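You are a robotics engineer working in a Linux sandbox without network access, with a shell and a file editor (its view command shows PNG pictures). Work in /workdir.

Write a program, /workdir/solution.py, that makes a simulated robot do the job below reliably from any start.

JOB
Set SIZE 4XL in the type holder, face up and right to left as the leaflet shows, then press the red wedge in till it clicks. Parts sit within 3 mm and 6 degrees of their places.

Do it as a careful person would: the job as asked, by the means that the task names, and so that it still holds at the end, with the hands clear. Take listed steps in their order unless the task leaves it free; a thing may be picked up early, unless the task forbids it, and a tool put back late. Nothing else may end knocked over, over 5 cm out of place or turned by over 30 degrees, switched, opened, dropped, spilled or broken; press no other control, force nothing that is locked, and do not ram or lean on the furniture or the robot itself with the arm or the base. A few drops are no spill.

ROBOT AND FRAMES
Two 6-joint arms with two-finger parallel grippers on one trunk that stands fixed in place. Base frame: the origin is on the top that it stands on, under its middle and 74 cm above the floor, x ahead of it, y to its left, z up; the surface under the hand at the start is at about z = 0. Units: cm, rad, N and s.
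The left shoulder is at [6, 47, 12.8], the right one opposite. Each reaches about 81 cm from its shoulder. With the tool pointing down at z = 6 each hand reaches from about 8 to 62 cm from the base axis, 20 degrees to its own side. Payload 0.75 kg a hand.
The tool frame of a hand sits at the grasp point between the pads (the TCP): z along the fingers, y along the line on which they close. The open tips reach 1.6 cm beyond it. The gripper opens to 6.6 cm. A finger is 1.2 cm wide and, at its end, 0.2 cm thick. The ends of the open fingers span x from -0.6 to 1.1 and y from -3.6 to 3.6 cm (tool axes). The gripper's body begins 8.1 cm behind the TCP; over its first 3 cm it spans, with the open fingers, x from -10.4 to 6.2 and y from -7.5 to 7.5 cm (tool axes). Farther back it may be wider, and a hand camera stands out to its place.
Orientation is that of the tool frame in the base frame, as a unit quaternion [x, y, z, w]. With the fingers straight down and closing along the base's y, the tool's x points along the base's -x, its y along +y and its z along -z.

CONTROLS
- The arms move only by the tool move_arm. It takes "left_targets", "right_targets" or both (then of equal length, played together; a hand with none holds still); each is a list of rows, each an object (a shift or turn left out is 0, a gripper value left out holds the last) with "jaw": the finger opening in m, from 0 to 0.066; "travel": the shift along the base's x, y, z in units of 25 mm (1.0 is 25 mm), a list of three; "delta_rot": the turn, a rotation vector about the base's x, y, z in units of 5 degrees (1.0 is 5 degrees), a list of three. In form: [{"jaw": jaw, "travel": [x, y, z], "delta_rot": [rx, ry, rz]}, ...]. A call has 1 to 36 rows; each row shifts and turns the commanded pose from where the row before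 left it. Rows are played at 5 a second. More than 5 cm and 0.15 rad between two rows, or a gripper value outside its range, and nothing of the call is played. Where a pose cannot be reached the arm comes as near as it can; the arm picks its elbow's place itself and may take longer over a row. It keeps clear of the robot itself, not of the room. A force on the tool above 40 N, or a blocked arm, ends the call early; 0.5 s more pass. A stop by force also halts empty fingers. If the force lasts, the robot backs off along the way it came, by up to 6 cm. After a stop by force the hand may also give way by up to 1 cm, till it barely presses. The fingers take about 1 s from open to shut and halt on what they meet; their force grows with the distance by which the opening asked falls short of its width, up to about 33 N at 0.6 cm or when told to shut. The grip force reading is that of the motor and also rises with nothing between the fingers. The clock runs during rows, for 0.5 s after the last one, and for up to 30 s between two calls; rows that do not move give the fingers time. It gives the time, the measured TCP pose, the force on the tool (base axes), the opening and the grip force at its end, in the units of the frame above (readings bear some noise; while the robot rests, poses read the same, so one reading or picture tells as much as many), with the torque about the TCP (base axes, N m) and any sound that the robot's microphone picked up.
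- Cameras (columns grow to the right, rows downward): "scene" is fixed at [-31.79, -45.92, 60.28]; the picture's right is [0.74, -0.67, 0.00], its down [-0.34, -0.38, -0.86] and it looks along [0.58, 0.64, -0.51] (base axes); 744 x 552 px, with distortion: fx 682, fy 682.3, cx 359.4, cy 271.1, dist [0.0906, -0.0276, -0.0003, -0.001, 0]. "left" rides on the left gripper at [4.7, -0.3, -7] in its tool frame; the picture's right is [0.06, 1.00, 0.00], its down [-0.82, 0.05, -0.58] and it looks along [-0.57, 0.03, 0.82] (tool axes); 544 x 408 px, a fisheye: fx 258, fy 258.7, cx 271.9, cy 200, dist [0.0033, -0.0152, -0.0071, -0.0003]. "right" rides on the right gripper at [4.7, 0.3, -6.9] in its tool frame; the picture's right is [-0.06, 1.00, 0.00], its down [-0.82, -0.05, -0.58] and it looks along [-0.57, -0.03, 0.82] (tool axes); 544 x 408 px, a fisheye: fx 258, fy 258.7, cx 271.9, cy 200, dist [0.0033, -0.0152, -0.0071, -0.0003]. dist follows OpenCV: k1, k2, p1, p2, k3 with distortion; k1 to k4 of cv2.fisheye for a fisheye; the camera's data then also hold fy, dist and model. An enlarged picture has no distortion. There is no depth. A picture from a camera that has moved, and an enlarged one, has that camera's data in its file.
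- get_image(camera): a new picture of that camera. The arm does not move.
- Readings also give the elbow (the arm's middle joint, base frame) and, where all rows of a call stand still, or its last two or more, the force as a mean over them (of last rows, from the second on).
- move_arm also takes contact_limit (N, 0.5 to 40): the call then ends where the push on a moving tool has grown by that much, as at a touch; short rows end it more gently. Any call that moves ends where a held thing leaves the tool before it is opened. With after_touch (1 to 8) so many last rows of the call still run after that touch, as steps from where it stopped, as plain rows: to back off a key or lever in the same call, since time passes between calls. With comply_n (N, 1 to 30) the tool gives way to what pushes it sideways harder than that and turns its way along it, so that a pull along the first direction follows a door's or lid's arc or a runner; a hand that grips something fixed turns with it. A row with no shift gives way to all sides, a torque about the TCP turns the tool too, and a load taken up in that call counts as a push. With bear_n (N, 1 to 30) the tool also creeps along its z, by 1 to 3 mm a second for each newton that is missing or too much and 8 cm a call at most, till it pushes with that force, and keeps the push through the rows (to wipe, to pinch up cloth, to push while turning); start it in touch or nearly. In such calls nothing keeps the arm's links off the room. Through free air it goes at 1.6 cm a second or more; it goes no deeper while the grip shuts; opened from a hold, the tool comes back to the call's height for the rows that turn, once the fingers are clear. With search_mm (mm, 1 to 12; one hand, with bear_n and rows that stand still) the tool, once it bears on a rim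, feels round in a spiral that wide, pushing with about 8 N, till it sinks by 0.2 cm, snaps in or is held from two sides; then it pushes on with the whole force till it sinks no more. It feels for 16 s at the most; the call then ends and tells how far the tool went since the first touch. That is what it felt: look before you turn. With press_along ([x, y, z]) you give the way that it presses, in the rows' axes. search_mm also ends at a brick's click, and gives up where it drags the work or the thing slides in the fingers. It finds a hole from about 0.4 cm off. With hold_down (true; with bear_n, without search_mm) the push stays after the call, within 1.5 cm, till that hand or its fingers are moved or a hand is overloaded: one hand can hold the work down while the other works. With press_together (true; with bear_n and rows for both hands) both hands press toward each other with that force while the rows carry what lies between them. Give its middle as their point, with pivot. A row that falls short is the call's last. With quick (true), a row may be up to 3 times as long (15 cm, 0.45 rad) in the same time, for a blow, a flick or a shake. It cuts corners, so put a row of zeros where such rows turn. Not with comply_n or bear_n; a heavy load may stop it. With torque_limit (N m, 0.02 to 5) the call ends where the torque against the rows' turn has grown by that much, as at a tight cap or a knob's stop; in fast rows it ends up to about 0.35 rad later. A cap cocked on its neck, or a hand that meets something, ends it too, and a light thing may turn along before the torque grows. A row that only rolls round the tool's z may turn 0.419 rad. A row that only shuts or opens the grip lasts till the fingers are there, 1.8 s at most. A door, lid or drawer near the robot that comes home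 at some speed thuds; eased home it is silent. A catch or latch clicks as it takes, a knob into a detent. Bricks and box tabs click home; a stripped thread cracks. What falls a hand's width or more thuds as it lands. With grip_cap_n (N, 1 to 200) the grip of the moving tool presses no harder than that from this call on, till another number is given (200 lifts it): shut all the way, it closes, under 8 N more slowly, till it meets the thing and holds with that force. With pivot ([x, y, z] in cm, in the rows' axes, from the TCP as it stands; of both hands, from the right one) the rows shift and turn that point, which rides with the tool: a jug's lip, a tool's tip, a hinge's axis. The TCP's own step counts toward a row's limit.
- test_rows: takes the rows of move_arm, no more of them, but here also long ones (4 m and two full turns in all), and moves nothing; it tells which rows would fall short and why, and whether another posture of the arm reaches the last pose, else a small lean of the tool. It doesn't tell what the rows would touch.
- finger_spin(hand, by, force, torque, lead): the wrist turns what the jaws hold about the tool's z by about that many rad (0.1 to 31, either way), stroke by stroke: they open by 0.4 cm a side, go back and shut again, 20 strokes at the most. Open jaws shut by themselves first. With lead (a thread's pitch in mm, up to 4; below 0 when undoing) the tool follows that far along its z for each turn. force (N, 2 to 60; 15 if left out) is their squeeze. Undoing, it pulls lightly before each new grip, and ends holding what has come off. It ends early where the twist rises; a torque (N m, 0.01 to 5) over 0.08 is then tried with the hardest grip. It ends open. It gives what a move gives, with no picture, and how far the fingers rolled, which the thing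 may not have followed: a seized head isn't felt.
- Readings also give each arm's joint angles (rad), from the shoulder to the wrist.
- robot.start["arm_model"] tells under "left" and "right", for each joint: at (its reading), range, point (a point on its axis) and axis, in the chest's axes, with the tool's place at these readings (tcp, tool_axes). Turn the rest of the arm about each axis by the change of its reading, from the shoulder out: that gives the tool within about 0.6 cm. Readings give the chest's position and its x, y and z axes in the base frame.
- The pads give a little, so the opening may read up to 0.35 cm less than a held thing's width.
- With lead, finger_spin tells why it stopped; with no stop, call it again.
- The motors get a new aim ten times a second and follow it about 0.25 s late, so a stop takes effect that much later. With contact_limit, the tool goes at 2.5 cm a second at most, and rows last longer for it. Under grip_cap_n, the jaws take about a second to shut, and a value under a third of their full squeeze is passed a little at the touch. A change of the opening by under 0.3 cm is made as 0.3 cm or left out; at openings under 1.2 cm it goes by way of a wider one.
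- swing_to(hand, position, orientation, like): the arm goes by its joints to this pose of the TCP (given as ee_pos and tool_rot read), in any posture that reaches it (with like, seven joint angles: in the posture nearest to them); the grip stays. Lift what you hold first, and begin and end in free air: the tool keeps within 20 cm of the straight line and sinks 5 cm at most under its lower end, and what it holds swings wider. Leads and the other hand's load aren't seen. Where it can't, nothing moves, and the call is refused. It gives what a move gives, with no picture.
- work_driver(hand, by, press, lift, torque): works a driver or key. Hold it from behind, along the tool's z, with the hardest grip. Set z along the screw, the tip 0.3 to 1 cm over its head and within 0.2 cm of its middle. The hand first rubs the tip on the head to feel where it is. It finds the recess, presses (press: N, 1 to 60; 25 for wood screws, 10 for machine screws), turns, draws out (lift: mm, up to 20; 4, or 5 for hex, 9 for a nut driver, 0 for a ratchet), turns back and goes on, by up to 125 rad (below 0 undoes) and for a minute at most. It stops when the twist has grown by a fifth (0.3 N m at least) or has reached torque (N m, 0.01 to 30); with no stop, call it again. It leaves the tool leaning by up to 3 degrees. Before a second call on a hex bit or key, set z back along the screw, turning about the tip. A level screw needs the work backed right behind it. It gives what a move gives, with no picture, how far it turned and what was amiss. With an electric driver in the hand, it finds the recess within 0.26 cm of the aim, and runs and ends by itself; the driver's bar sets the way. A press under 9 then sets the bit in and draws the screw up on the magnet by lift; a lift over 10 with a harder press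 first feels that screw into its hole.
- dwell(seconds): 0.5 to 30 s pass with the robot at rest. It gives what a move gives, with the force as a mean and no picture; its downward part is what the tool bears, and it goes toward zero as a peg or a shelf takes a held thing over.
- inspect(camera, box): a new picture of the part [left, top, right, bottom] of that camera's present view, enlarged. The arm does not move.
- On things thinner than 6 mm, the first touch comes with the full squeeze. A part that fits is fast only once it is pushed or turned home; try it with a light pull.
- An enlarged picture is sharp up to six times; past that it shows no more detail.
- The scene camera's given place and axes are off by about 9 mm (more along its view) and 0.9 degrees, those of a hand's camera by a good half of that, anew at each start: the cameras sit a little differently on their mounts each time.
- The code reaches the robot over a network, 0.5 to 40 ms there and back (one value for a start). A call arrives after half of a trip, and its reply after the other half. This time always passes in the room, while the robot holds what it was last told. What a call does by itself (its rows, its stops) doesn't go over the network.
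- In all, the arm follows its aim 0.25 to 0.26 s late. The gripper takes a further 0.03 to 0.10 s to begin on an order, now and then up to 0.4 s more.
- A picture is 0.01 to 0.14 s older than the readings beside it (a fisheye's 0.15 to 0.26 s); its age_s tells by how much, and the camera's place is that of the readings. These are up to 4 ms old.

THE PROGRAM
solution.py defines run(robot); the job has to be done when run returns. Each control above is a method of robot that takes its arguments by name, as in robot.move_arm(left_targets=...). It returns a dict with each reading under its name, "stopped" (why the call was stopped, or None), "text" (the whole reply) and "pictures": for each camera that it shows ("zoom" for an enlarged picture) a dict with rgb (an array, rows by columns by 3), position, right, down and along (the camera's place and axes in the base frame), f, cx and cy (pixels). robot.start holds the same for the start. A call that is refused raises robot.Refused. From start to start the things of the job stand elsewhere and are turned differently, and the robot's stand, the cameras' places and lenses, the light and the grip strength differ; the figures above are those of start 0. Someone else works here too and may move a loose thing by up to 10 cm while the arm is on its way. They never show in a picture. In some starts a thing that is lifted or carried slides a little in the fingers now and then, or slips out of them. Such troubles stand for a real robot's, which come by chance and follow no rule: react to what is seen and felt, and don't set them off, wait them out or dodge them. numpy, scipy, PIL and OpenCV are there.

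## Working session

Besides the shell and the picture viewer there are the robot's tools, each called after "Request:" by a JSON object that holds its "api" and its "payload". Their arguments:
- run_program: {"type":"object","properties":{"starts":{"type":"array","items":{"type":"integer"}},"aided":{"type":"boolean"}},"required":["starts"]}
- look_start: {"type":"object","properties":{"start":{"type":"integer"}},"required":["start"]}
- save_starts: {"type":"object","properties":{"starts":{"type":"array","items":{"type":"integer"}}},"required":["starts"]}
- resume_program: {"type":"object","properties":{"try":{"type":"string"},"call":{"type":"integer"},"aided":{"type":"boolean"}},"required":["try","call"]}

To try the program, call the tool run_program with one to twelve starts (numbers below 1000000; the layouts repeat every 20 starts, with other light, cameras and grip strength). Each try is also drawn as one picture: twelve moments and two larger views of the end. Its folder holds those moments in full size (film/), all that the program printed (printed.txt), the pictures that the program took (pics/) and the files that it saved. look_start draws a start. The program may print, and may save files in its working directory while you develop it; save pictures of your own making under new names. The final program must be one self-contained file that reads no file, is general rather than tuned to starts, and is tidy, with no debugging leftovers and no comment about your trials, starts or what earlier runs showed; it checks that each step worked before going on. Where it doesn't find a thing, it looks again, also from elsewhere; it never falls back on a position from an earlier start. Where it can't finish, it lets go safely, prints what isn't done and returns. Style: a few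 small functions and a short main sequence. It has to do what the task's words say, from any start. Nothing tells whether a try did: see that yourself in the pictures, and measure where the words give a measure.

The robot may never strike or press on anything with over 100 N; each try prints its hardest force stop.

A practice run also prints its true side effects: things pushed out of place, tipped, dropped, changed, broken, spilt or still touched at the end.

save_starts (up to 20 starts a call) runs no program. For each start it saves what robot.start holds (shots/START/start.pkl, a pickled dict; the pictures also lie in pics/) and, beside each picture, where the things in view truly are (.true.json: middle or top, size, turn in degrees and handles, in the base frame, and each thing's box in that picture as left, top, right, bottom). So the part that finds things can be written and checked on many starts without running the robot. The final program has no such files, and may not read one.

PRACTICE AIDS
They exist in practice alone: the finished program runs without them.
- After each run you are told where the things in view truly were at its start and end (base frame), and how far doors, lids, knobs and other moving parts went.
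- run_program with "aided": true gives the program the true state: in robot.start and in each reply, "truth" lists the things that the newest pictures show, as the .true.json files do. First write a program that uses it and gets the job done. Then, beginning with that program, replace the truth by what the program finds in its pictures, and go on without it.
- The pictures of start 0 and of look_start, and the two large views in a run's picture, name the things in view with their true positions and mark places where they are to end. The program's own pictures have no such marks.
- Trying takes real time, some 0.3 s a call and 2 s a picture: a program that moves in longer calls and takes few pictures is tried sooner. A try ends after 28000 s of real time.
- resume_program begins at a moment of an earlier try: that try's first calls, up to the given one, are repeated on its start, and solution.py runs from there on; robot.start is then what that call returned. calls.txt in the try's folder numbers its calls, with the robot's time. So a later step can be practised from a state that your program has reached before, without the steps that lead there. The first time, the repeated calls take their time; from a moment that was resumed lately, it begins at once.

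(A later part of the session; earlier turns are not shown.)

```bash
cd /workdir && cat src/60_work.py dev/debug.py dev/build.sh dev/lib.py dev/ov.py dev/ls.py; cat dev/tab.txt
```

```text
# ---------------------------------------------------------------- the steps

OPEN = 2.7
HOVER, BRINK = 2.7, 1.1    # heights over the seat: clear of the row, and just over the rim


def measure(hand, name, part, reach, doubt=LOOSE):
    """A part's pose from a close picture, given that it is up to reach off a pose."""
    view = hand.picture(carry(part, middle(name)), (3.2 if name == "wedge" else 2.1) + reach)
    match = refit_part(view, name, part, reach, doubt)
    if match.share < 0.55:
        raise Trouble("it is not where it was")
    return match.frame


def measure_held(hand, name):
    """Find how the part sits in the fingers."""
    hand.held = inverse(hand.tool) @ measure(hand, name, hand.tool @ hand.held, 0.4, (.3, .3, .3, .08, .08, .08))


def pick(bench, name):
    """Find a part and take it."""
    hand, part = bench.find(name)
    grip = choose_grip(bench, name, part, bench.hands)
    if grip.hand is not hand:
        hand, part = bench.examine(name, part[:3, 3], grip.hand)
        if part is None:
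            raise Trouble("it is not where it was")
    hand.jaw(OPEN)
    reach = 2
    for _ in range(8):
        grip = choose_grip(bench, name, part, [hand])
        grasp = part @ inverse(grip.held)
        clearing = carry(part, corners(name))[:, 2].max() + 0.9 - carry(grasp, (0, 0, TIP))[2]
        miss = offset(hand.tool, raised(grasp, clearing))
        if reach < 1 and (np.abs(miss) < (.14, .14, .3, .05, .05, .05)).all():
            break
        if np.linalg.norm(miss / (5, 5, 5, .3, .3, .3)) > 1:
            bench.travel(hand, raised(grasp, clearing + 2.5))
            reach = 2
        else:
            hand.settle(raised(grasp, clearing), 0.09)
            reach = 0.5
        part = measure(hand, name, part, reach)
        part = hand.level(part) if tilt(part) < 9 else part
    else:
        raise Trouble("the fingers could not be brought over it")
    hand.move(grasp, pace=0.4)
    hand.held = inverse(hand.tool) @ part
    hand.jaw(0)
    if abs(hand.width + 0.12 - np.abs(hand.held[1, :3]) @ (DEPTH, WIDTH[name], FACE)) > 0.3:
        hand.held = None
        raise Trouble("the fingers did not close on it as they should")
    hand.shift((0, 0, 3), pace=0.7)
    return hand


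def put_down(bench, hand, name, steps):
    """Stand or lay the held part on bare table, where it can be taken in a better grip."""
    part = choose_rest(bench, hand, name, steps)
    bench.survey(part[:2, 3], hand)
    part = choose_rest(bench, hand, name, steps)
    bench.travel(hand, raised(part, 6) @ inverse(hand.held))
    measure_held(hand, name)
    hand.move(raised(part, 2.2) @ inverse(hand.held), pace=1)
    hand.bear_down(3)
    release(bench, hand, name)


def release(bench, hand, name):
    bench.note(name, hand.tool @ hand.held)
    hand.held = None
    hand.jaw(3.2)
    hand.shift((0, 0, 3.5), pace=0.6)


def sight_holder(bench, hand, name, reach):
    """Find the holder anew, as this hand sees it from where it is. Returns the picture."""
    wide = reach > 1
    view = hand.picture(carry(bench.holder, (0, 0 if wide else seat(name)[1, 3], RIM)), 11 if wide else 6)
    if hand.held is not None:
        view.hide(carry(hand.tool @ hand.held, corners(name)))
    if wide:
        guesses = [frame @ turned(z=yaw) for frame in in_depth(view, bench.holder, (0, 0, RIM), reach, 0.6)
                   for yaw in (-8, -4, 0, 4, 8)]
        bench.holder = register(view, guesses, holder_outline, LOOSE, reach).frame
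    shown = view.shown.copy()
    for other, place in bench.row.items():
        view.hide(carry(bench.holder @ place, corners(other) + (0, 0, 0)))
    match = register(view, in_depth(view, bench.holder, (0, 0, RIM), 0.3, 0.3), holder_outline,
                     LOOSE if wide else (.5, .15, .5, .015, .015, .05), 0.3)
    if match.share < 0.55:
        raise Trouble("the holder does not show clearly")
    view.shown, bench.holder = shown, match.frame
    return view


def line_up(bench, hand, name, place):
    """Bring the held part to rest at a pose in the holder's frame."""
    for _ in range(5):
        hand.settle(bench.holder @ place @ inverse(hand.held), (.09, .04, .15))
        sight_holder(bench, hand, name, 0.3)
        measure_held(hand, name)
        miss = offset(inverse(bench.holder) @ hand.tool @ hand.held, place)
        if (np.abs(miss) < (.07, .12, .25, .035, .025, .03)).all():
            return
    raise Trouble("it could not be lined up with the slot")


def enter_slot(bench, hand, name):
    """Lower the held part into the slot, a little way from its neighbour."""
    def go(place, pace):
        hand.move(bench.holder @ place @ inverse(hand.held), pace)
        return carry(inverse(bench.holder), (hand.tool @ hand.held)[:3, 3])

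    bench.travel(hand, bench.holder @ raised(seat(name), 7) @ inverse(hand.held))
    sight_holder(bench, hand, name, 3)
    bench.holder = hand.level(bench.holder)
    entry = pose((0, 0.05 if name == "wedge" else 0.35, 0)) @ seat(name)
    go(raised(entry, HOVER + 1.2), 1)
    sight_holder(bench, hand, name, 0.3)
    drift = np.zeros(3)
    for _ in range(6):
        aim = pose(-drift) @ entry
        line_up(bench, hand, name, raised(aim, HOVER))
        miss = go(raised(aim, BRINK), 0.3) - raised(entry, BRINK)[:3, 3]
        print('   brink', miss)
        if (np.abs(miss) < (.08, .13 if name == "wedge" else .25, .35)).all():
            miss = go(raised(aim, 0.05), 0.2) - entry[:3, 3]
            print('   floor', miss)
            if miss[2] < (0.6 if name == "wedge" else 0.35):
                return
        drift[:2] += 0.6 * miss[:2]
        hand.shift((0, 0, HOVER - miss[2] - 0.5), pace=0.6)
    raise Trouble("it would not go into the slot")


def slide_home(bench, hand, name):
    """Slide the held part along the slot to its seat."""
    for _ in range(6):
        miss = offset(inverse(bench.holder) @ hand.tool @ hand.held, seat(name))
        print('   slide', miss[:3], hand.reply[hand.side + '_force'])
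        if miss[1] > -0.05:
            return
        hand.shift(bench.holder[:3, :3] @ (0, miss[1], min(0, miss[2] + 0.08)), pace=0.1)


def check_row(bench, hand, names):
    """Look at the row from above and note the parts that sit in their seats."""
    view = sight_holder(bench, hand, names[-1], 1.2)
    bench.row = {}
    for name in names:
        def outline(eye):
            edges = part_outline(name, eye)
            return edges[edges[:, 0, 2] > SHOULDER[name] - 0.01]

        match = register(view, [bench.holder @ seat(name)], outline, (.2, .3, .1, .02, .02, .05), 0.35)
        place = inverse(bench.holder) @ match.frame
        print('   ', name, round(match.share, 2), offset(seat(name), place)[:3], end='')
        if match.share > 0.5 and np.linalg.norm(offset(seat(name), place)[:3]) < 0.27:
            bench.row[name] = place
    print()


def press_wedge(hand):
    for force in (10, 20, 30):
        hand.play_rows([STILL] * 10, bear_n=force, press_along=[0, 0, -1])
        print('press', force, hand.reading[:3, 3], {k: v for k, v in hand.reply.items() if 'sound' in k}, hand.reply['text'][-200:])


def recover(bench, name):
    """After a mishap: rise clear, and note where a part that has slipped out will have come down."""
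    for hand in bench.hands:
        if hand.held is not None:
            hand.jaw(0)
            if hand.width < 0.4:
                bench.note(name, hand.tool @ hand.held)
                hand.held = None
        if hand.held is None:
            hand.jaw(max(hand.width, OPEN))
        hand.shift((0, 0, np.clip(CRUISE - hand.tool[2, 3], 0, 4)), pace=0.7)


def set_part(bench, name):
    """Bring a part to its seat, by way of the table where no single grip leads there."""
    for _ in range(12):
        try:
            hand = next((hand for hand in bench.hands if hand.held is not None), None) or pick(bench, name)
            measure_held(hand, name)
            steps = steps_left(bench, hand, name, hand.held, spare=0.4)
            print(name, hand.side, 'steps', steps, 'tip', carry(inverse(hand.held), (0, 0, TIP)), 'z', inverse(hand.held)[:3, 2], 'cam', hand.held[0, 1].round(), 't', hand.reply['clock'])
            if steps:
                put_down(bench, hand, name, steps)
                continue
            enter_slot(bench, hand, name)
            if name == "wedge":
                press_wedge(hand)
            else:
                slide_home(bench, hand, name)
            release(bench, hand, name)
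            hand.shift((0, 0, 3.5))
            check_row(bench, hand, ROW[:ROW.index(name) + 1])
            if name in bench.row:
                return True
        except Trouble as trouble:
            print(f"{name}: {trouble}")
            recover(bench, name)
    return False


def get_ready(bench):
    for hand in bench.hands:
        bench.park(hand)
    for hand in bench.hands:
        for _ in range(4):
            if calibrate(hand) > 0.8:
                break
            hand.shift((-3, 2 * hand.sign, 0))
        hand.jaw(6.6)
    for cell in CELLS:
        bench.survey(cell)
    if bench.holder is None:
        raise Trouble("the holder was not found")


def run(robot):
    bench = Bench(robot)
    get_ready(bench)
    for name in ROW:
        if not set_part(bench, name):
            break
    for hand in bench.hands:
        bench.park(hand)

# ---- dev hooks
import pickle, time
np.set_printoptions(precision=2, suppress=True, linewidth=200)
LOG = []
_View_init = View.__init__
def _init(self, picture, correction):
    _View_init(self, picture, correction)
    p = dict(picture); p['rgb'] = cv2.imencode('.png', p['rgb'])[1]
    self.entry = dict(pic=p, correction=correction, fits=[], view=self, tag='')
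    LOG.append(self.entry)
View.__init__ = _init
_register = register
def register(view, guesses, outline, doubt, reach):
    m = _register(view, guesses, outline, doubt, reach); f, q = m[:2]
    view.entry['fits'].append(dict(frame=f, q=q, guess=guesses[len(guesses) // 2], edges=outline(carry(inverse(f), view.eye))))
    return m
_picture = Hand.picture
def _pic(self, point, radius):
    import sys
    v = _picture(self, point, radius)
    v.entry.update(side=self.side, tool=self.tool, reading=self.reading, width=self.width, mount=self.mount,
                   tag=sys._getframe(1).f_code.co_name, clock=self.reply['clock'], point=np.array(point))
    return v
Hand.picture = _pic
_run = run
def run(robot):
    try:
        _run(robot)
    finally:
        for e in LOG:
            e['shown'] = cv2.imencode('.png', (e.pop('view').shown * 255).astype(np.uint8))[1]
        pickle.dump(LOG, open('log.pkl', 'wb'))
#!/bin/bash
cd /workdir; cat src/*.py "$@" dev/debug.py > solution.py; python -c "import solution" && python -m pyflakes solution.py 2>/dev/null | head
import sys,pickle,glob,cv2,numpy as np,time
sys.path.insert(0,'/workdir/dev')
from show import mont
np.set_printoptions(precision=2,suppress=True,linewidth=220)
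exec(''.join(open(f).read() for f in sorted(glob.glob('/workdir/src/*.py'))))
NAME={'letter s type':'S','letter i type':'I','letter z type':'Z','letter e type':'E','figure four type':'4','letter x type':'X','letter l type':'L','letter t type':'T','letter m type':'M','blank type':'blank','locking wedge':'wedge'}
def load(r): return pickle.load(open(f'/workdir/runs/{r}/log.pkl','rb'))
def view(e):
    p=dict(e['pic']); p['rgb']=cv2.imdecode(p['rgb'],1)
    v=View(p,e['tool']@e['mount']@inverse(e['tool']))
    for s in(1,-1): v.hide(carry(e['tool'],finger_corners(s,e['width'],5)))
    return v
def draw(v,frame,edges,im=None,col=(255,0,255)):
    im=v.rgb.copy() if im is None else im
    for u in v.pixels(carry(frame,edges[:,0])):
        if np.abs(u).max()<5000: cv2.circle(im,tuple(np.rint(u*8).astype(int)),7,col,-1,cv2.LINE_AA,3)
    return im
def view2(e):
    p=dict(e['pic']); p['rgb']=cv2.imdecode(p['rgb'],1)
    v=View(p,e['correction']); v.shown=cv2.imdecode(e['shown'],0).astype(np.float32)/255
    return v
def overlay(e):
    v=view2(e); im=v.rgb.copy()
    for f,c in zip(e['fits'],[(255,0,255),(0,255,255),(255,255,0),(0,255,0)]*20):
        E=f['edges']; draw(v,f['frame'],E[v.shows(carry(f['frame'],E[:,0]))] if len(E) else E,im,c)
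    return im
exec(open('/workdir/dev/lib.py').read())
# ov.py run cols size idx...
L=load(sys.argv[1]); idx=[]
for a in sys.argv[4:]:
    idx+=list(range(*map(int,a.split(':')))) if ':' in a else [int(a)]
idx=[i for i in idx if i<len(L)] or range(len(L))
mont([overlay(L[i]) for i in idx],'/workdir/dev/a.png',int(sys.argv[2]),int(sys.argv[3]),[f"{i} {L[i]['tag']} "+' '.join(f"{f['q']:.2f}" for f in L[i]['fits'][:5]) for i in idx])
exec(open('/workdir/dev/lib.py').read())
L=load(sys.argv[1]); a,b=(map(float,sys.argv[2:4]) if len(sys.argv)>2 else (0,1e9))
print(' | '.join(f"{i} {e['side'][0]} {e['tag'][:7]} t{e['clock']:.0f} "+','.join(f"{f['q']*100:.0f}" for f in e['fits'][-3:]) for i,e in enumerate(L) if a<=e['clock']<=b))
< truncated lines 321-401 >
... letter m type    [14.2, 27.0, 2.4]  -119.0  
    letter s type    [25.7, -27.8, 1.2]  9.0  
    letter t type    [31.0, -16.2, 2.4]  -83.0  
    letter x type    [16.2, 30.7, 2.4]  -119.0  
    letter z type    [13.3, -15.4, 1.2]  -40.0  
    locking wedge    [12.3, 16.1, 2.0] [1.8, 1.8, 4.0] -89.0  
    sample label     [39.0, 4.0, 0.1] [12.5, 4.0, 0.2] -87.0  
    type leaflet     [54.0, 6.6, 13.3] [42.0, 19.3, 26.5] -87.0  
    type stick       [14.2, 27.0, 0.9] [12.6, 4.4, 1.7] -119.0  
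    type stick       [23.0, -17.5, 0.9] [12.6, 4.4, 1.7] -90.0  
    type stick       [32.5, 25.5, 0.9] [12.6, 4.4, 1.7] -90.0  
== start 5 [33.72, 10.33, 23.03] [32.3, -14.14, 25.47] [-33.16 -62.46  61.11]
    blank type       [30.2, 18.1, 0.5]  -159.0  90
    figure four type [35.0, -29.2, 1.2]  -108.0  
    letter e type    [33.0, 22.1, 1.2]  122.0  
    letter i type    [30.4, 6.4, 1.2]  95.0  
    letter l type    [22.9, -27.2, 1.2]  -156.0  
    letter m type    [18.0, 15.5, 2.4]  -90.0  
    letter s type    [37.0, -34.2, 1.2]  -56.0  
    letter t type    [27.5, -23.3, 2.4]  -90.0  
    letter x type    [21.8, 26.5, 1.2]  43.0  
    letter z type    [15.3, -12.0, 1.2]  -131.0  
    locking wedge    [20.8, 2.6, 2.0] [1.8, 1.8, 4.0] 81.0  
    sample label     [34.0, -6.0, 0.1] [12.5, 4.0, 0.2] -87.0  
    type leaflet     [48.3, 4.6, 13.3] [42.0, 19.3, 26.5] -92.0  
    type stick       [18.0, 15.5, 0.9] [12.6, 4.4, 1.7] -90.0  
    type stick       [25.9, 15.6, 0.9] [12.6, 4.4, 1.7] -73.0  
    type stick       [27.5, -27.5, 0.9] [12.6, 4.4, 1.7] -90.0  
== start 6 [32.6, 13.48, 25.28] [32.43, -13.85, 27.49] [-25.06 -61.01  51.42]
    blank type       [42.0, 19.1, 1.0]  178.0  
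    figure four type [46.6, -22.8, 1.2]  83.0  
    letter e type    [41.2, 25.6, 1.2]  16.0  
    letter i type    [40.7, 8.3, 1.2]  -126.0  
    letter l type    [31.9, -27.9, 1.2]  -65.0  
    letter m type    [28.0, 20.5, 2.4]  -90.0  
    letter s type    [41.6, -34.1, 1.2]  -4.0  
    letter t type    [37.5, -18.3, 2.4]  -90.0  
    letter x type    [31.9, 28.5, 1.2]  107.0  
    letter z type    [28.0, -13.9, 1.2]  15.0  
    locking wedge    [16.4, 6.8, 2.0] [1.8, 1.8, 4.0] -14.0  
    sample label     [44.0, -1.0, 0.1] [12.5, 4.0, 0.2] -87.0  
    type stick       [28.0, -22.5, 0.9] [12.6, 4.4, 1.7] -90.0  
    type stick       [28.0, 20.5, 0.9] [12.6, 4.4, 1.7] -90.0  
    type stick       [37.5, -22.5, 0.9] [12.6, 4.4, 1.7] -90.0  
    type stick       [37.5, 20.5, 0.9] [12.6, 4.4, 1.7] -90.0  
== start 7 [37.19, 37.81, 23.22] [39.54, -47.06, 20.33] [-17.91 -52.15  89.07]
    blank type       [33.2, 33.7, 2.2]  -110.0  
    edge guide       [22.2, -43.0, 1.0] [4.0, 5.2, 2.0] 0.0  
    figure four type [28.0, -13.5, 1.2]  -14.0  
    letter e type    [40.5, 34.8, 1.2]  -132.0  
    letter i type    [36.8, 21.7, 1.2]  27.0  
    letter l type    [19.6, -13.7, 1.2]  -153.0  
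    letter s type    [27.4, -22.1, 1.2]  -35.0  
    letter x type    [24.3, 41.6, 1.2]  118.0  
    letter z type    [17.0, 0.3, 1.2]  87.0  
    locking wedge    [11.5, 10.7, 2.0] [1.8, 1.8, 4.0] 21.0  
    lower die        [32.0, -40.3, 3.7] [2.0, 2.0, 2.2] -90.0  
    parts block      [32.0, -44.8, 1.8] [13.6, 5.0, 3.6] -90.0  
    pivot pin        [32.0, -49.3, 2.8] [1.5, 1.5, 4.3] -90.0  
    press ram        [32.0, -44.8, 5.8] [2.3, 2.3, 10.8] -90.0  
    thumb nut        [22.0, -50.5, 1.2] [2.1, 2.1, 2.4] -90.0  
    type stick       [33.2, 33.7, 0.9] [12.6, 4.4, 1.7] -110.0  
== start 8 [31.44, 27.61, 32.22] [35.01, -4.78, 22.91] [12.7  75.1  62.01]
    blank type       [32.8, 31.8, 1.0]  141.0  
    figure four type [35.4, -17.6, 2.4]  91.0  
    letter e type    [33.3, 37.2, 1.2]  -116.0  
    letter i type    [32.8, 19.4, 0.9]  -98.0  68
    letter l type    [21.1, -12.3, 1.2]  142.0  
    letter m type    [19.6, 20.7, 2.4]  -112.0  
    letter s type    [32.8, -23.5, 1.2]  -141.0  
    letter t type    [36.7, -8.3, 2.4]  -98.0  
    letter x type    [20.2, 28.6, 1.2]  9.0  
    letter z type    [28.8, -3.8, 1.2]  -74.0  
    locking wedge    [27.0, 19.6, 2.0] [1.8, 1.8, 4.0] -34.0  
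    sample label     [44.0, 9.0, 0.1] [12.5, 4.0, 0.2] -87.0  
    type leaflet     [60.9, 10.8, 13.3] [42.0, 19.3, 26.5] -94.0  
    type stick       [28.0, -12.5, 0.9] [12.6, 4.4, 1.7] -90.0  
    type stick       [36.1, -12.4, 0.9] [12.6, 4.4, 1.7] -98.0  
    type stick       [37.5, 30.5, 0.9] [12.6, 4.4, 1.7] -90.0  
== start 9 [33.55, 10.79, 23.06] [35.7, -21.54, 23.12] [-33.59  51.75  58.88]
    blank type       [23.0, 19.4, 1.0]  -82.0  
    figure four type [31.0, -32.5, 1.2]  -169.0  
    letter e type    [26.7, 25.9, 1.2]  -61.0  
    letter i type    [26.5, 7.3, 1.2]  85.0  
    letter m type    [18.0, 15.5, 2.4]  -90.0  
    letter s type    [30.4, -35.8, 1.2]  135.0  
    letter t type    [27.5, -23.3, 2.4]  -90.0  
    letter x type    [12.4, 22.9, 1.2]  32.0  
    letter z type    [13.8, -21.3, 1.2]  -14.0  
    locking wedge    [18.1, 4.1, 2.0] [1.8, 1.8, 4.0] 51.0  
    sample label     [34.0, -6.0, 0.1] [12.5, 4.0, 0.2] -87.0  
    type leaflet     [50.1, -7.5, 13.3] [42.0, 19.3, 26.5] -91.0  
    type stick       [16.2, -32.7, 0.9] [12.6, 4.4, 1.7] -114.0  
    type stick       [18.0, 15.5, 0.9] [12.6, 4.4, 1.7] -90.0  
    type stick       [26.3, 16.7, 0.9] [12.6, 4.4, 1.7] -98.0  
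    type stick       [27.5, -27.5, 0.9] [12.6, 4.4, 1.7] -90.0  
== start 10 [31.32, 16.4, 27.76] [33.17, -12.04, 26.21] [-33.81 -48.7   66.82]
    blank type       [34.7, 22.5, 1.0]  79.0  
    figure four type [34.5, -20.1, 2.4]  82.0  
    letter e type    [36.0, 25.8, 1.2]  8.0  
    letter i type    [33.5, 15.5, 1.2]  -14.0  
    letter l type    [9.7, -24.2, 1.2]  -157.0  
    letter m type    [18.0, 20.5, 2.4]  -90.0  
    letter s type    [34.0, -24.2, 2.4]  -98.0  
    letter t type    [35.1, -15.9, 2.4]  -98.0  
    letter x type    [20.6, 33.0, 1.2]  138.0  
    letter z type    [8.0, -18.7, 1.2]  -31.0  
    locking wedge    [15.6, 8.2, 2.0] [1.8, 1.8, 4.0] -36.0  
    sample label     [34.0, -1.0, 0.1] [12.5, 4.0, 0.2] -87.0  
    type leaflet     [49.8, -3.1, 13.3] [42.0, 19.3, 26.5] -88.0  
    type stick       [18.0, 20.5, 0.9] [12.6, 4.4, 1.7] -90.0  
    type stick       [27.5, 20.5, 0.9] [12.6, 4.4, 1.7] -90.0  
    type stick       [34.5, -20.1, 0.9] [12.6, 4.4, 1.7] -98.0  
== start 11 [30.77, 17.35, 25.67] [32.88, -12.72, 25.69] [ 3.08 25.81 96.55]
    blank type       [33.5, 15.8, 1.0]  177.0  
    figure four type [33.8, -24.1, 1.2]  -67.0  
    letter e type    [32.8, 28.6, 1.2]  9.0  
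    letter i type    [33.8, 12.7, 1.2]  -109.0  
    letter l type    [24.2, -23.2, 1.2]  -76.0  
    letter m type    [28.0, 20.5, 2.4]  -90.0  
    letter s type    [33.4, -30.7, 1.2]  143.0  
    letter t type    [37.5, -18.3, 2.4]  -90.0  
    letter x type    [30.6, 33.4, 1.2]  -55.0  
    letter z type    [19.4, -12.4, 1.2]  102.0  
    locking wedge    [25.3, 10.1, 2.0] [1.8, 1.8, 4.0] -112.0  
    sample label     [44.0, -1.0, 0.1] [12.5, 4.0, 0.2] -87.0  
    type stick       [28.0, -22.5, 0.9] [12.6, 4.4, 1.7] -90.0  
    type stick       [28.0, 20.5, 0.9] [12.6, 4.4, 1.7] -90.0  
    type stick       [37.5, -22.5, 0.9] [12.6, 4.4, 1.7] -90.0  
    type stick       [37.5, 20.5, 0.9] [12.6, 4.4, 1.7] -90.0  
== start 12 [29.47, 19.56, 28.96] [28.14, -6.24, 27.38] [-1.45 -1.01 99.97]
    blank type       [44.0, 25.1, 1.0]  146.0  
    figure four type [32.8, -18.1, 1.2]  56.0  
    letter e type    [45.1, 34.3, 1.2]  -33.0  
    letter i type    [41.1, 21.7, 1.2]  -42.0  
    letter l type    [18.5, -18.0, 1.2]  -62.0  
    letter m type    [28.0, 25.5, 2.4]  -90.0  
    letter s type    [32.8, -25.7, 1.2]  -168.0  
    letter t type    [37.5, -13.3, 2.4]  -90.0  
    letter x type    [27.1, 34.0, 1.2]  -102.0  
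    letter z type    [22.2, -7.6, 1.2]  -109.0  
    locking wedge    [25.4, 11.9, 2.0] [1.8, 1.8, 4.0] -77.0  
    sample label     [44.0, 4.0, 0.1] [12.5, 4.0, 0.2] -87.0  
    type stick       [28.0, -17.5, 0.9] [12.6, 4.4, 1.7] -90.0  
    type stick       [28.0, 25.5, 0.9] [12.6, 4.4, 1.7] -90.0  
    type stick       [37.5, -17.5, 0.9] [12.6, 4.4, 1.7] -90.0  
    type stick       [37.5, 25.5, 0.9] [12.6, 4.4, 1.7] -90.0  
== start 13 [32.53, 13.57, 23.1] [33.58, -10.55, 23.05] [-35.47 -50.06  63.58]
    blank type       [34.5, 20.0, 1.0]  19.0  
    figure four type [22.9, -25.2, 1.2]  -12.0  
    letter e type    [31.8, 25.4, 1.2]  70.0  
    letter i type    [29.2, 12.9, 1.2]  78.0  
    letter l type    [7.8, -20.1, 1.2]  148.0  
    letter m type    [18.0, 20.5, 2.4]  -90.0  
    letter s type    [21.7, -32.4, 1.2]  73.0  
    letter t type    [27.5, -18.3, 2.4]  -90.0  
    letter x type    [18.7, 31.0, 1.2]  -28.0  
    letter z type    [11.8, -16.4, 1.2]  35.0  
    locking wedge    [12.0, 1.3, 2.0] [1.8, 1.8, 4.0] -172.0  
    sample label     [34.0, -1.0, 0.1] [12.5, 4.0, 0.2] -87.0  
    type leaflet     [50.4, 6.6, 13.3] [42.0, 19.3, 26.5] -97.0  
    type stick       [18.0, 20.5, 0.9] [12.6, 4.4, 1.7] -90.0  
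    type stick       [27.5, -22.5, 0.9] [12.6, 4.4, 1.7] -90.0  
    type stick       [28.3, 24.2, 0.9] [12.6, 4.4, 1.7] -103.0  
== start 14 [33.18, 25.46, 28.24] [34.89, -5.46, 23.0] [10.99 50.41 88.42]
    blank type       [32.6, 29.3, 2.2]  -72.0  
    figure four type [39.4, -19.2, 2.4]  74.0  
    letter e type    [42.4, 30.3, 1.2]  -1.0  
    letter i type    [42.4, 22.0, 1.2]  -161.0  
    letter l type    [28.3, -18.1, 1.2]  -3.0  
    letter m type    [23.0, 25.5, 2.4]  -90.0  
    letter s type    [32.3, -29.1, 1.2]  -3.0  
    letter t type    [40.5, -15.2, 2.4]  -106.0  
    letter x type    [25.8, 33.3, 1.2]  46.0  
    letter z type    [15.0, -11.8, 1.2]  90.0  
    locking wedge    [12.9, 11.4, 2.0] [1.8, 1.8, 4.0] -117.0  
    sample label     [39.0, 4.0, 0.1] [12.5, 4.0, 0.2] -87.0  
    type leaflet     [56.3, 6.4, 13.3] [42.0, 19.3, 26.5] -94.0  
    type stick       [23.0, -17.5, 0.9] [12.6, 4.4, 1.7] -90.0  
    type stick       [32.6, 29.3, 0.9] [12.6, 4.4, 1.7] -72.0  
    type stick       [39.4, -19.2, 0.9] [12.6, 4.4, 1.7] -106.0  
== start 15 [39.43, 26.05, 23.09] [33.81, -9.89, 23.04] [-24.99 -58.95  58.14]
    blank type       [31.4, 23.5, 1.0]  -16.0  
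    figure four type [36.0, -19.9, 1.2]  -106.0  
    letter e type    [20.6, 32.2, 1.2]  -172.0  
    letter i type    [32.8, 18.6, 1.2]  -115.0  
    letter l type    [6.2, -17.9, 2.5]  97.0  
    letter m type    [11.2, 22.0, 2.4]  -117.0  
    letter s type    [22.6, -27.7, 1.2]  59.0  
    letter t type    [27.5, -18.3, 2.4]  -90.0  
    letter x type    [10.5, 27.8, 1.2]  156.0  
    letter z type    [16.7, -13.5, 1.2]  -13.0  
    locking wedge    [9.5, 11.8, 2.0] [1.8, 1.8, 4.0] 64.0  
    sample label     [34.0, -1.0, 0.1] [12.5, 4.0, 0.2] -87.0  
    type leaflet     [48.5, 8.2, 13.3] [42.0, 19.3, 26.5] -90.0  
    type stick       [7.0, -15.9, 0.9] [12.6, 4.4, 1.7] -112.0  
    type stick       [27.5, -22.5, 0.9] [12.6, 4.4, 1.7] -90.0  
    type stick       [27.5, 20.5, 0.9] [12.6, 4.4, 1.7] -90.0  
== start 16 [31.12, 16.69, 26.73] [34.17, -8.73, 22.99] [-22.84  58.09  64.86]
    blank type       [23.0, 19.9, 1.0]  83.0  
    figure four type [32.2, -22.2, 1.2]  173.0  
    letter e type    [28.1, 30.7, 1.2]  -113.0  
    letter i type    [34.5, 10.9, 1.2]  93.0  
    letter l type    [11.5, -25.0, 1.2]  110.0  
    letter m type    [18.0, 20.5, 2.4]  -90.0  
    letter s type    [28.8, -30.2, 1.2]  31.0  
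    letter t type    [27.5, -18.3, 2.4]  -90.0  
    letter x type    [17.7, 28.6, 1.2]  -13.0  
    letter z type    [14.9, -11.1, 1.2]  48.0  
    locking wedge    [14.9, 2.1, 2.0] [1.8, 1.8, 4.0] -60.0  
    sample label     [34.0, -1.0, 0.1] [12.5, 4.0, 0.2] -87.0  
    type leaflet     [48.7, -9.9, 13.3] [42.0, 19.3, 26.5] -92.0  
    type stick       [18.0, 20.5, 0.9] [12.6, 4.4, 1.7] -90.0  
    type stick       [27.5, -22.5, 0.9] [12.6, 4.4, 1.7] -90.0  
    type stick       [32.3, 17.6, 0.9] [12.6, 4.4, 1.7] -100.0  
== start 17 [35.46, 21.96, 23.16] [33.7, -10.46, 23.02] [-32.58 -43.19  76.55]
    blank type       [32.1, 22.2, 1.0]  21.0  
    figure four type [30.8, -15.8, 2.4]  84.0  
    letter e type    [26.7, 30.1, 1.2]  -39.0  
    letter i type    [34.2, 12.0, 1.2]  -155.0  
    letter l type    [9.4, -24.9, 1.2]  -46.0  
    letter s type    [30.4, -20.0, 2.4]  -96.0  
    letter t type    [31.2, -11.6, 2.4]  -96.0  
    letter x type    [1.2, 20.8, 1.2]  2.0  
    letter z type    [11.3, -19.2, 1.2]  46.0  
    locking wedge    [20.4, 15.2, 2.0] [1.8, 1.8, 4.0] -48.0  
    sample label     [34.0, -1.0, 0.1] [12.5, 4.0, 0.2] -87.0  
    type leaflet     [49.7, 6.9, 13.3] [42.0, 19.3, 26.5] -90.0  
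    type stick       [5.5, 16.7, 0.9] [12.6, 4.4, 1.7] -77.0  
    type stick       [18.0, -22.5, 0.9] [12.6, 4.4, 1.7] -90.0  
    type stick       [27.5, 20.5, 0.9] [12.6, 4.4, 1.7] -90.0  
    type stick       [30.8, -15.8, 0.9] [12.6, 4.4, 1.7] -96.0  
== start 18 [31.19, 16.51, 23.14] [33.66, -10.49, 23.01] [-12.06  -4.02  99.86]
    blank type       [25.6, 23.7, 2.2]  -92.0  
    figure four type [32.1, -22.9, 1.2]  -63.0  
    letter e type    [33.9, 30.4, 1.2]  63.0  
    letter i type    [32.7, 16.5, 1.2]  17.0  
    letter l type    [12.4, -21.0, 1.2]  -173.0  
    letter m type    [18.0, 20.5, 2.4]  -90.0  
    letter s type    [28.8, -34.2, 1.2]  85.0  
    letter t type    [26.7, -22.7, 2.4]  -94.0  
    letter x type    [14.0, 30.0, 1.2]  54.0  
    letter z type    [16.1, -10.5, 1.2]  -162.0  
    locking wedge    [8.4, 9.2, 2.0] [1.8, 1.8, 4.0] -1.0  
    sample label     [34.0, -1.0, 0.1] [12.5, 4.0, 0.2] -87.0  
    type leaflet     [51.5, -10.5, 13.3] [42.0, 19.3, 26.5] -89.0  
    type stick       [18.0, 20.5, 0.9] [12.6, 4.4, 1.7] -90.0  
    type stick       [25.6, 23.7, 0.9] [12.6, 4.4, 1.7] -92.0  
    type stick       [26.4, -26.9, 0.9] [12.6, 4.4, 1.7] -94.0  
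== start 19 [33.06, 12.3, 26.41] [33.2, -11.94, 26.42] [ 0.25 -4.73 99.74]
    blank type       [36.3, 17.8, 1.0]  115.0  
    figure four type [38.1, -28.6, 1.2]  -11.0  
    letter e type    [39.4, 21.4, 1.2]  96.0  
    letter i type    [38.8, 10.0, 1.2]  -46.0  
    letter l type    [26.9, -25.1, 1.2]  -24.0  
    letter m type    [23.0, 15.5, 2.4]  -90.0  
    letter s type    [36.0, -32.5, 1.2]  -86.0  
    letter t type    [32.5, -23.3, 2.4]  -90.0  
    letter x type    [30.2, 29.3, 1.2]  68.0  
    letter z type    [22.3, -15.7, 1.2]  -2.0  
    locking wedge    [23.7, 3.8, 2.0] [1.8, 1.8, 4.0] -126.0  
    sample label     [39.0, -6.0, 0.1] [12.5, 4.0, 0.2] -87.0  
    type leaflet     [54.4, -3.8, 13.3] [42.0, 19.3, 26.5] -88.0  
    type stick       [23.0, 15.5, 0.9] [12.6, 4.4, 1.7] -90.0  
    type stick       [32.5, -27.5, 0.9] [12.6, 4.4, 1.7] -90.0  
    type stick       [32.5, 15.5, 0.9] [12.6, 4.4, 1.7] -90.0  
```

```bash
cd /workdir && cat runs/018_start0/printed.txt | cut -c1-220 | head -150; ls runs/018_start0
```

```text
S: it is not where it was
S right steps 0 tip [ 0.02 -0.07  1.24] z [ 0.    0.18 -0.98] cam -1.0 t 127.3
   brink [ 0.   -0.07  0.11]
   floor [ 0.05  0.04 -0.02]
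   slide [-0.05 -0.39  0.02] [1.2, 0.6, 1.5]
   slide [-0.05 -0.13  0.06] [5.5, 11.3, 0.1]
   slide [-0.04 -0.13  0.06] [5.4, 12.0, -1.4]
   slide [-0.05 -0.13  0.05] [6.9, 16.0, -2.9]
   slide [-0.05 -0.13  0.04] [6.5, 16.5, -2.7]
   slide [-0.05 -0.13  0.03] [7.6, 19.8, -2.9]
    S 0.98 [-0.03 -0.   -0.  ]
I left steps 0 tip [-0.02 -0.02  1.38] z [-0.   -0.34 -0.94] cam 1.0 t 206.5
   brink [ 0.05  0.04 -0.09]
   floor [ 0.01 -0.09  0.79]
   brink [ 0.05  0.09 -0.06]
   floor [0.02 0.02 0.78]
   brink [-0.1   0.14 -0.03]
   brink [ 0.18 -0.22  1.2 ]
   brink [ 0.05  0.11 -0.08]
   floor [-0.01  0.03  0.59]
   brink [-0.13  0.03  0.08]
I: it would not go into the slot
I left steps 0 tip [ 0.08 -0.1   1.43] z [-0.01 -0.35 -0.94] cam 1.0 t 324.7
   brink [-0.1   0.03  0.01]
   brink [-0.04  0.18  0.04]
   floor [-0.01 -0.08  0.75]
   brink [ 0.09 -0.02  0.14]
   brink [ 0.06 -0.02  0.13]
   floor [ 0.01 -0.04  0.7 ]
   brink [0.07 0.04 0.04]
   floor [0.01 0.01 0.7 ]
   brink [-0.07 -0.01  0.12]
   floor [-0.04 -0.01  0.86]
I: it would not go into the slot
I left steps 0 tip [ 0.07 -0.09  1.42] z [-0.01 -0.35 -0.94] cam 1.0 t 410.5
   brink [0.   0.   0.01]
   floor [-0.05  0.05  0.11]
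   slide [ 0.05 -0.4  -0.11] [0.6, 0.4, 1.0]
   slide [ 0.06 -0.18  0.11] [-2.6, 4.1, 0.2]
   slide [0.06 0.   0.01] [-1.4, 3.8, -0.2]
    S 0.98 [ 0.01 -0.01 -0.  ]    I 0.67 [0.04 0.01 0.17]
Z right steps 0 tip [0.17 0.36 1.16] z [ 0.    0.17 -0.99] cam -1.0 t 467.6
   brink [-0.07  0.63  1.15]
   brink [0.01 0.04 1.06]
   brink [0.09 0.12 1.26]
   brink [-0.07 -0.17  1.08]
   brink [ 0.   -0.29  0.98]
   brink [0.   0.23 0.94]
Z: it would not go into the slot
Z right steps 0 tip [0.02 0.46 1.13] z [ 0.    0.17 -0.98] cam -1.0 t 575.1
   brink [-0.02 -0.14 -0.27]
   floor [-0.01  0.    0.49]
   brink [-0.03 -0.05 -0.27]
   floor [-0.06 -0.06  0.07]
   slide [ 0.06 -0.29 -0.07] [-1.4, -2.6, 0.4]
   slide [ 0.07 -0.14  0.11] [4.6, 10.2, -0.5]
   slide [ 0.06 -0.07  0.1 ] [5.1, 12.2, -0.6]
   slide [ 0.06 -0.07  0.1 ] [6.1, 14.7, -1.0]
   slide [ 0.06 -0.07  0.08] [6.1, 15.7, -1.0]
   slide [ 0.06 -0.05  0.07] [6.5, 16.5, -1.9]
    S 0.89 [ 0.   -0.02 -0.05]    I 0.69 [-0.03  0.13  0.18]    Z 0.99 [-0.01 -0.02 -0.05]
E left steps 0 tip [-0.11  0.14  1.19] z [ 0. -0. -1.] cam -1.0 t 640.2
E: it could not be lined up with the slot
E left steps 0 tip [-0.03  0.09  1.22] z [-0.01 -0.   -1.  ] cam -1.0 t 687.9
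   brink [-0.09 -0.   -0.09]
   brink [0.02 0.04 0.16]
   floor [0.04 0.11 0.06]
   slide [-0.04 -0.46 -0.06] [1.4, -0.7, 7.5]
   slide [-0.06 -0.13 -0.08] [-2.7, 4.6, 1.4]
   slide [-0.05 -0.02 -0.07] [-1.7, 4.7, 1.2]
    S 0.87 [-0.03 -0.03 -0.05]    I 0.97 [-0.04 -0.01 -0.02]    Z 0.91 [-0.05 -0.01 -0.  ]    E 0.75 [-0.03 -0.09 -0.04]
blank left steps 0 tip [0.   0.11 1.44] z [-0.    0.02 -1.  ] cam -1.0 t 731.5
   brink [-0.05  0.14 -0.09]
   floor [-0.05 -0.06  0.14]
   slide [ 0.05 -0.29 -0.14] [-0.1, 0.8, 1.5]
   slide [ 0.02 -0.13  0.07] [-2.0, 4.9, -0.5]
   slide [ 0.01 -0.09  0.06] [-2.4, 5.8, 1.2]
   slide [ 0.01 -0.05  0.11] [-3.0, 8.1, 0.7]
    S 0.98 [ 0.05 -0.04 -0.06]    I 0.85 [ 0.02 -0.01 -0.06]    Z 0.89 [ 0.02 -0.02 -0.09]    E 0.79 [ 0.05 -0.04 -0.05]    blank 0.99 [ 0.02 -0.04 -0.08]
4 right steps 0 tip [0.1  0.41 1.24] z [ 0.01  0.33 -0.94] cam -1.0 t 796.9
   brink [-0.07 -0.09 -0.15]
   floor [ 0.02 -0.03  0.23]
   slide [-0.02 -0.32 -0.23] [0.2, 1.8, 2.6]
   slide [ 0.03 -0.08  0.12] [5.3, 10.6, 0.7]
   slide [ 0.03 -0.06  0.12] [3.8, 10.2, -0.3]
   slide [ 0.03 -0.05  0.12] [3.5, 10.6, 0.1]
   slide [ 0.02 -0.01  0.1 ] [5.8, 13.5, 0.2]
    S 0.9 [-0.   -0.06 -0.09]    I 0.92 [-0.01 -0.04 -0.12]    Z 0.99 [-0.01 -0.06 -0.12]    E 0.81 [ 0.01 -0.07 -0.12]    blank 1.0 [ 0.02 -0.08 -0.09]    4 0.88 [-0.03 -0.13 -0.05]
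X left steps 0 tip [-0.    0.12  1.38] z [ 0.01 -0.01 -1.  ] cam 1.0 t 885.5
   brink [-0.1   0.12 -0.12]
   brink [0.1  0.05 0.06]
   brink [-0.06 -0.06  0.  ]
   floor [ 0.02 -0.1   0.03]
   slide [-0.02 -0.25 -0.03] [0.9, 0.0, 3.5]
   slide [-0.04 -0.1  -0.04] [-2.0, 5.0, 2.2]
   slide [-0.04 -0.09 -0.04] [-1.7, 3.6, 2.2]
   slide [-0.04  0.07 -0.04] [-1.6, 5.2, 2.6]
    S 0.85 [-0.03 -0.1  -0.06]    I 0.94 [-0.03 -0.09  0.01]    Z 0.92 [-0.04 -0.1   0.02]    E 0.87 [-0.01 -0.09  0.03]    blank 1.0 [-0.08 -0.1   0.  ]    4 0.94 [-0.06 -0.14 -0.02]    X 0.94 [-0.06 -0.06  0.07]
L right steps 1 tip [-0.1   0.18  1.9 ] z [ 0.01  0.01 -1.  ] cam 1.0 t 963.6
L left steps 0 tip [0.11 0.13 1.14] z [-0.01 -0.17 -0.98] cam 1.0 t 1055.9
   brink [-0.07 -0.01 -0.1 ]
   floor [ 0.01 -0.02  0.19]
   slide [-0.01 -0.33 -0.19] [0.0, 0.1, 2.0]
   slide [-0.02 -0.04  0.02] [-2.2, 3.0, 0.3]
    S 0.83 [ 0.04  0.15 -0.08]    I 0.83 [-0.02 -0.03  0.15]    Z 0.8 [-0.03  0.07 -0.  ]    E 0.79 [-0.   -0.09  0.09]    blank 0.92 [-0.03 -0.11  0.07]    4 0.94 [-0.05 -0.16  0.06]    X 0.95 [-0.05 -0.11  0.06]    L 1
wedge left steps 0 tip [-0.03  0.1   1.51] z [ 0.01  0.01 -1.  ] cam 1.0 t 1144.8
wedge: it could not be lined up with the slot
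wedge left steps 0 tip [-0.06 -0.23  1.48] z [-0.01 -0.01 -1.  ] cam -1.0 t 1187.2
   brink [ 0.19 -0.13  1.21]
wedge: it could not be lined up with the slot
wedge left steps 0 tip [-0.12 -0.15  1.51] z [-0. -0. -1.] cam -1.0 t 1256.7
wedge: the holder does not show clearly
wedge left steps 1 tip [-0.13  0.    1.5 ] z [-0.02 -0.   -1.  ] cam -0.0 t 1289.1
wedge: the fingers could not be brought over it
wedge: the fingers could not be brought over it
wedge: the fingers could not be brought over it
wedge: the fingers could not be brought over it
wedge: the fingers could not be brought over it
wedge: the fingers could not be brought over it
wedge: the fingers could not be brought over it
wedge left steps 0 tip [0.08 0.12 1.37] z [-0.01  0.   -1.  ] cam 1.0 t 1871.6
   brink [-0.07  0.04 -0.22]
   floor [-0.01 -0.1   0.29]
press 10 [28.73 13.98  7.61] {} -52.8, 42.01]
left joints allow a turn about the tool's z of: [2.269, -3.665]
chest position: [0.0, 0.0, 12.8]
chest axes: [[1.0, 0.0, 0.0001], [0.0, 1.0, 0.0001], [-0.0001, -0.0001, 1.0]]
heard: snap
press 20 [28.72 13.97  7.59] {} ow: [-1.01, -52.8, 42.01]
left joints allow a turn about the tool's z of: [2.269, -3.665]
chest position: [0.0, 0.0, 12.8]
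chest axes: [[1.0, 0.0, 0.0002], [0.0, 1.0, 0.0001], [-0.0002, -0.0001, 1.0]]
press 30 [28.71 13.91  7.47] {} ow: [-1.01, -52.8, 42.01]
left joints allow a turn about the tool's z of: [2.269, -3.665]
chest position: [0.0, 0.0, 12.8]
chest axes: [[1.0, 0.0, 0.0003], [0.0, 1.0, 0.0001], [-0.0003, -0.0001, 1.0]]
wedge: a move was stopped: stopped in row 1 (left hand): the force on the tool passed its limit at 40 N (the readings are from after the stop); the commanded pose is now the measured one
calls.txt
film
film.png
log.pkl
pics
printed.txt
solution.py
```

View /workdir/start0/pics/000_scene.png

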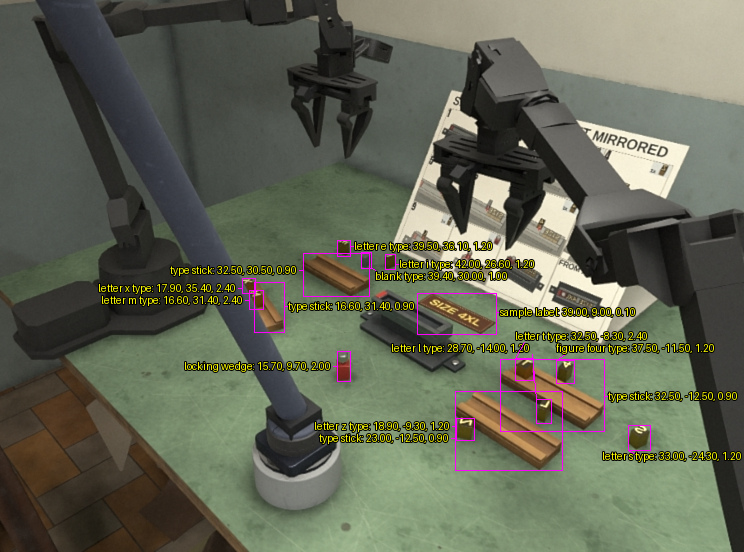

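```bash
cd /workdir && export OMP_NUM_THREADS=1; python dev/ls.py 018_start0 200 470; cat dev/exp7.py | head -60; ls dev; ls -la --time-style=full-iso runs/018_start0 | head; ls -la --time-style=full-iso runs/018_start0/pics | sed -n '4p;$p'
```

```text
31 l measure t202 93 | 32 l measure t206 99 | 33 l sight_h t218 97,99 | 34 l sight_h t222 86 | 35 l sight_h t236 85 | 36 l measure t236 98 | 37 l sight_h t245 82 | 38 l measure t245 97 | 39 l sight_h t254 83 | 40 l measure t254 99 | 41 l sight_h t263 84 | 42 l measure t263 97 | 43 l sight_h t274 85 | 44 l measure t274 96 | 45 l sight_h t282 83 | 46 l measure t282 98 | 47 l sight_h t294 84 | 48 l measure t294 100 | 49 l sight_h t306 85 | 50 l measure t306 91 | 51 l sight_h t310 84 | 52 l measure t310 98 | 53 l sight_h t316 83 | 54 l measure t316 97 | 55 l measure t325 99 | 56 l sight_h t326 93,96 | 57 l sight_h t329 89 | 58 l sight_h t342 83 | 59 l measure t342 98 | 60 l sight_h t354 81 | 61 l measure t354 94 | 62 l sight_h t365 82 | 63 l measure t365 99 | 64 l sight_h t377 83 | 65 l measure t377 99 | 66 l sight_h t387 83 | 67 l measure t387 98 | 68 l sight_h t401 85 | 69 l measure t401 96 | 70 l measure t410 99 | 71 l sight_h t412 94,93 | 72 l sight_h t415 86 | 73 l sight_h t419 84 | 74 l measure t419 92 | 75 l sight_h t431 98,98,67 | 76 r look t443 95 | 77 r measure t454 99 | 78 r measure t463 89 | 79 r measure t468 98

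def run(robot):
    L, R = Hand(robot, 'left'), Hand(robot, 'right')
    L.move(pose((22, 33, 24)) @ DOWN); h = R; h.move(pose((22, -24, 20)) @ DOWN); h.jaw(2)
    for flip, leans in ((1, (0, 45, 55, 65)), (-1, (0, 35, 45, 55))):
        for lean in leans:
            t = pose((24, -23, 0)) @ turned(x=lean) @ turned(z=90 * flip) @ DOWN @ pose((0, 0, -TIP))
            try:
                h.move(raised(t, 14)); h.move(raised(t, 6))
            except Trouble: print('no', flip, lean); continue
            c = h.reply['clock']
            zs = []
            for k in range(5):
                h.read(robot.move_arm(right_targets=[STILL] * 20, bear_n=3, press_along=[0, 0, -1])); zs.append(carry(h.tool, (0, 0, TIP))[2])
                if k and zs[-2] - zs[-1] < .3: break
            print(np.array(zs), end=' ')
            print(flip, lean, carry(h.tool, (0, 0, TIP)), np.degrees(np.arccos(-h.tool[2, 2])).round(1), h.reply['right_force'], round(h.reply['clock'] - c, 1), h.reply['stopped'])
            if lean > 40:
                p = robot.inspect(camera='scene', box=[500, 330, 744, 552])
            h.play[:] = 0
            h.move(raised(t, 14))
a.png
b.png
ba1.py
base.py
build.sh
c.png
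debug.py
exp1.py
exp2.py
exp3.py
exp4.py
exp5.py
exp6.py
exp7.py
fing1.py
gfit.pkl
gfit2.pkl
gl1.py
gl2.py
handeye.pkl
hfit.pkl
hold1.py
hold2.py
hpar.pkl
kin.py
lib.py
ls.py
m0.png
m12.png
m18.png
m6.png
mont.py
ov.py
shot.py
show.py
t1.py
tab.py
tab.txt
vis.py
total 105072
drwxr-xr-x  4 agent agent      4096 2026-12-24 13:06:39.976166239 +0000 .
drwxr-xr-x 32 agent agent      4096 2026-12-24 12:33:59.684083557 +0000 ..
-rw-r--r--  1 agent agent     27248 1970-01-01 00:00:00.000000000 +0000 calls.txt
drwxr-xr-x  2 agent agent      4096 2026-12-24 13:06:39.868166234 +0000 film
-rw-r--r--  1 agent agent   1443389 1970-01-01 00:00:00.000000000 +0000 film.png
-rw-r--r--  1 agent agent 106016938 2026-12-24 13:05:58.156164475 +0000 log.pkl
drwxr-xr-x  2 agent agent     20480 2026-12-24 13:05:35.907532896 +0000 pics
-rw-r--r--  1 agent agent      6932 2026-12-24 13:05:50.526284622 +0000 printed.txt
-rw-r--r--  1 agent agent     56494 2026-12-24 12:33:59.694624139 +0000 solution.py
-rw-r--r-- 1 agent agent    272 1970-01-01 00:00:00.000000000 +0000 000_left.json
-rw-r--r-- 1 agent agent 296694 1970-01-01 00:00:00.000000000 +0000 998_zoom.png
```

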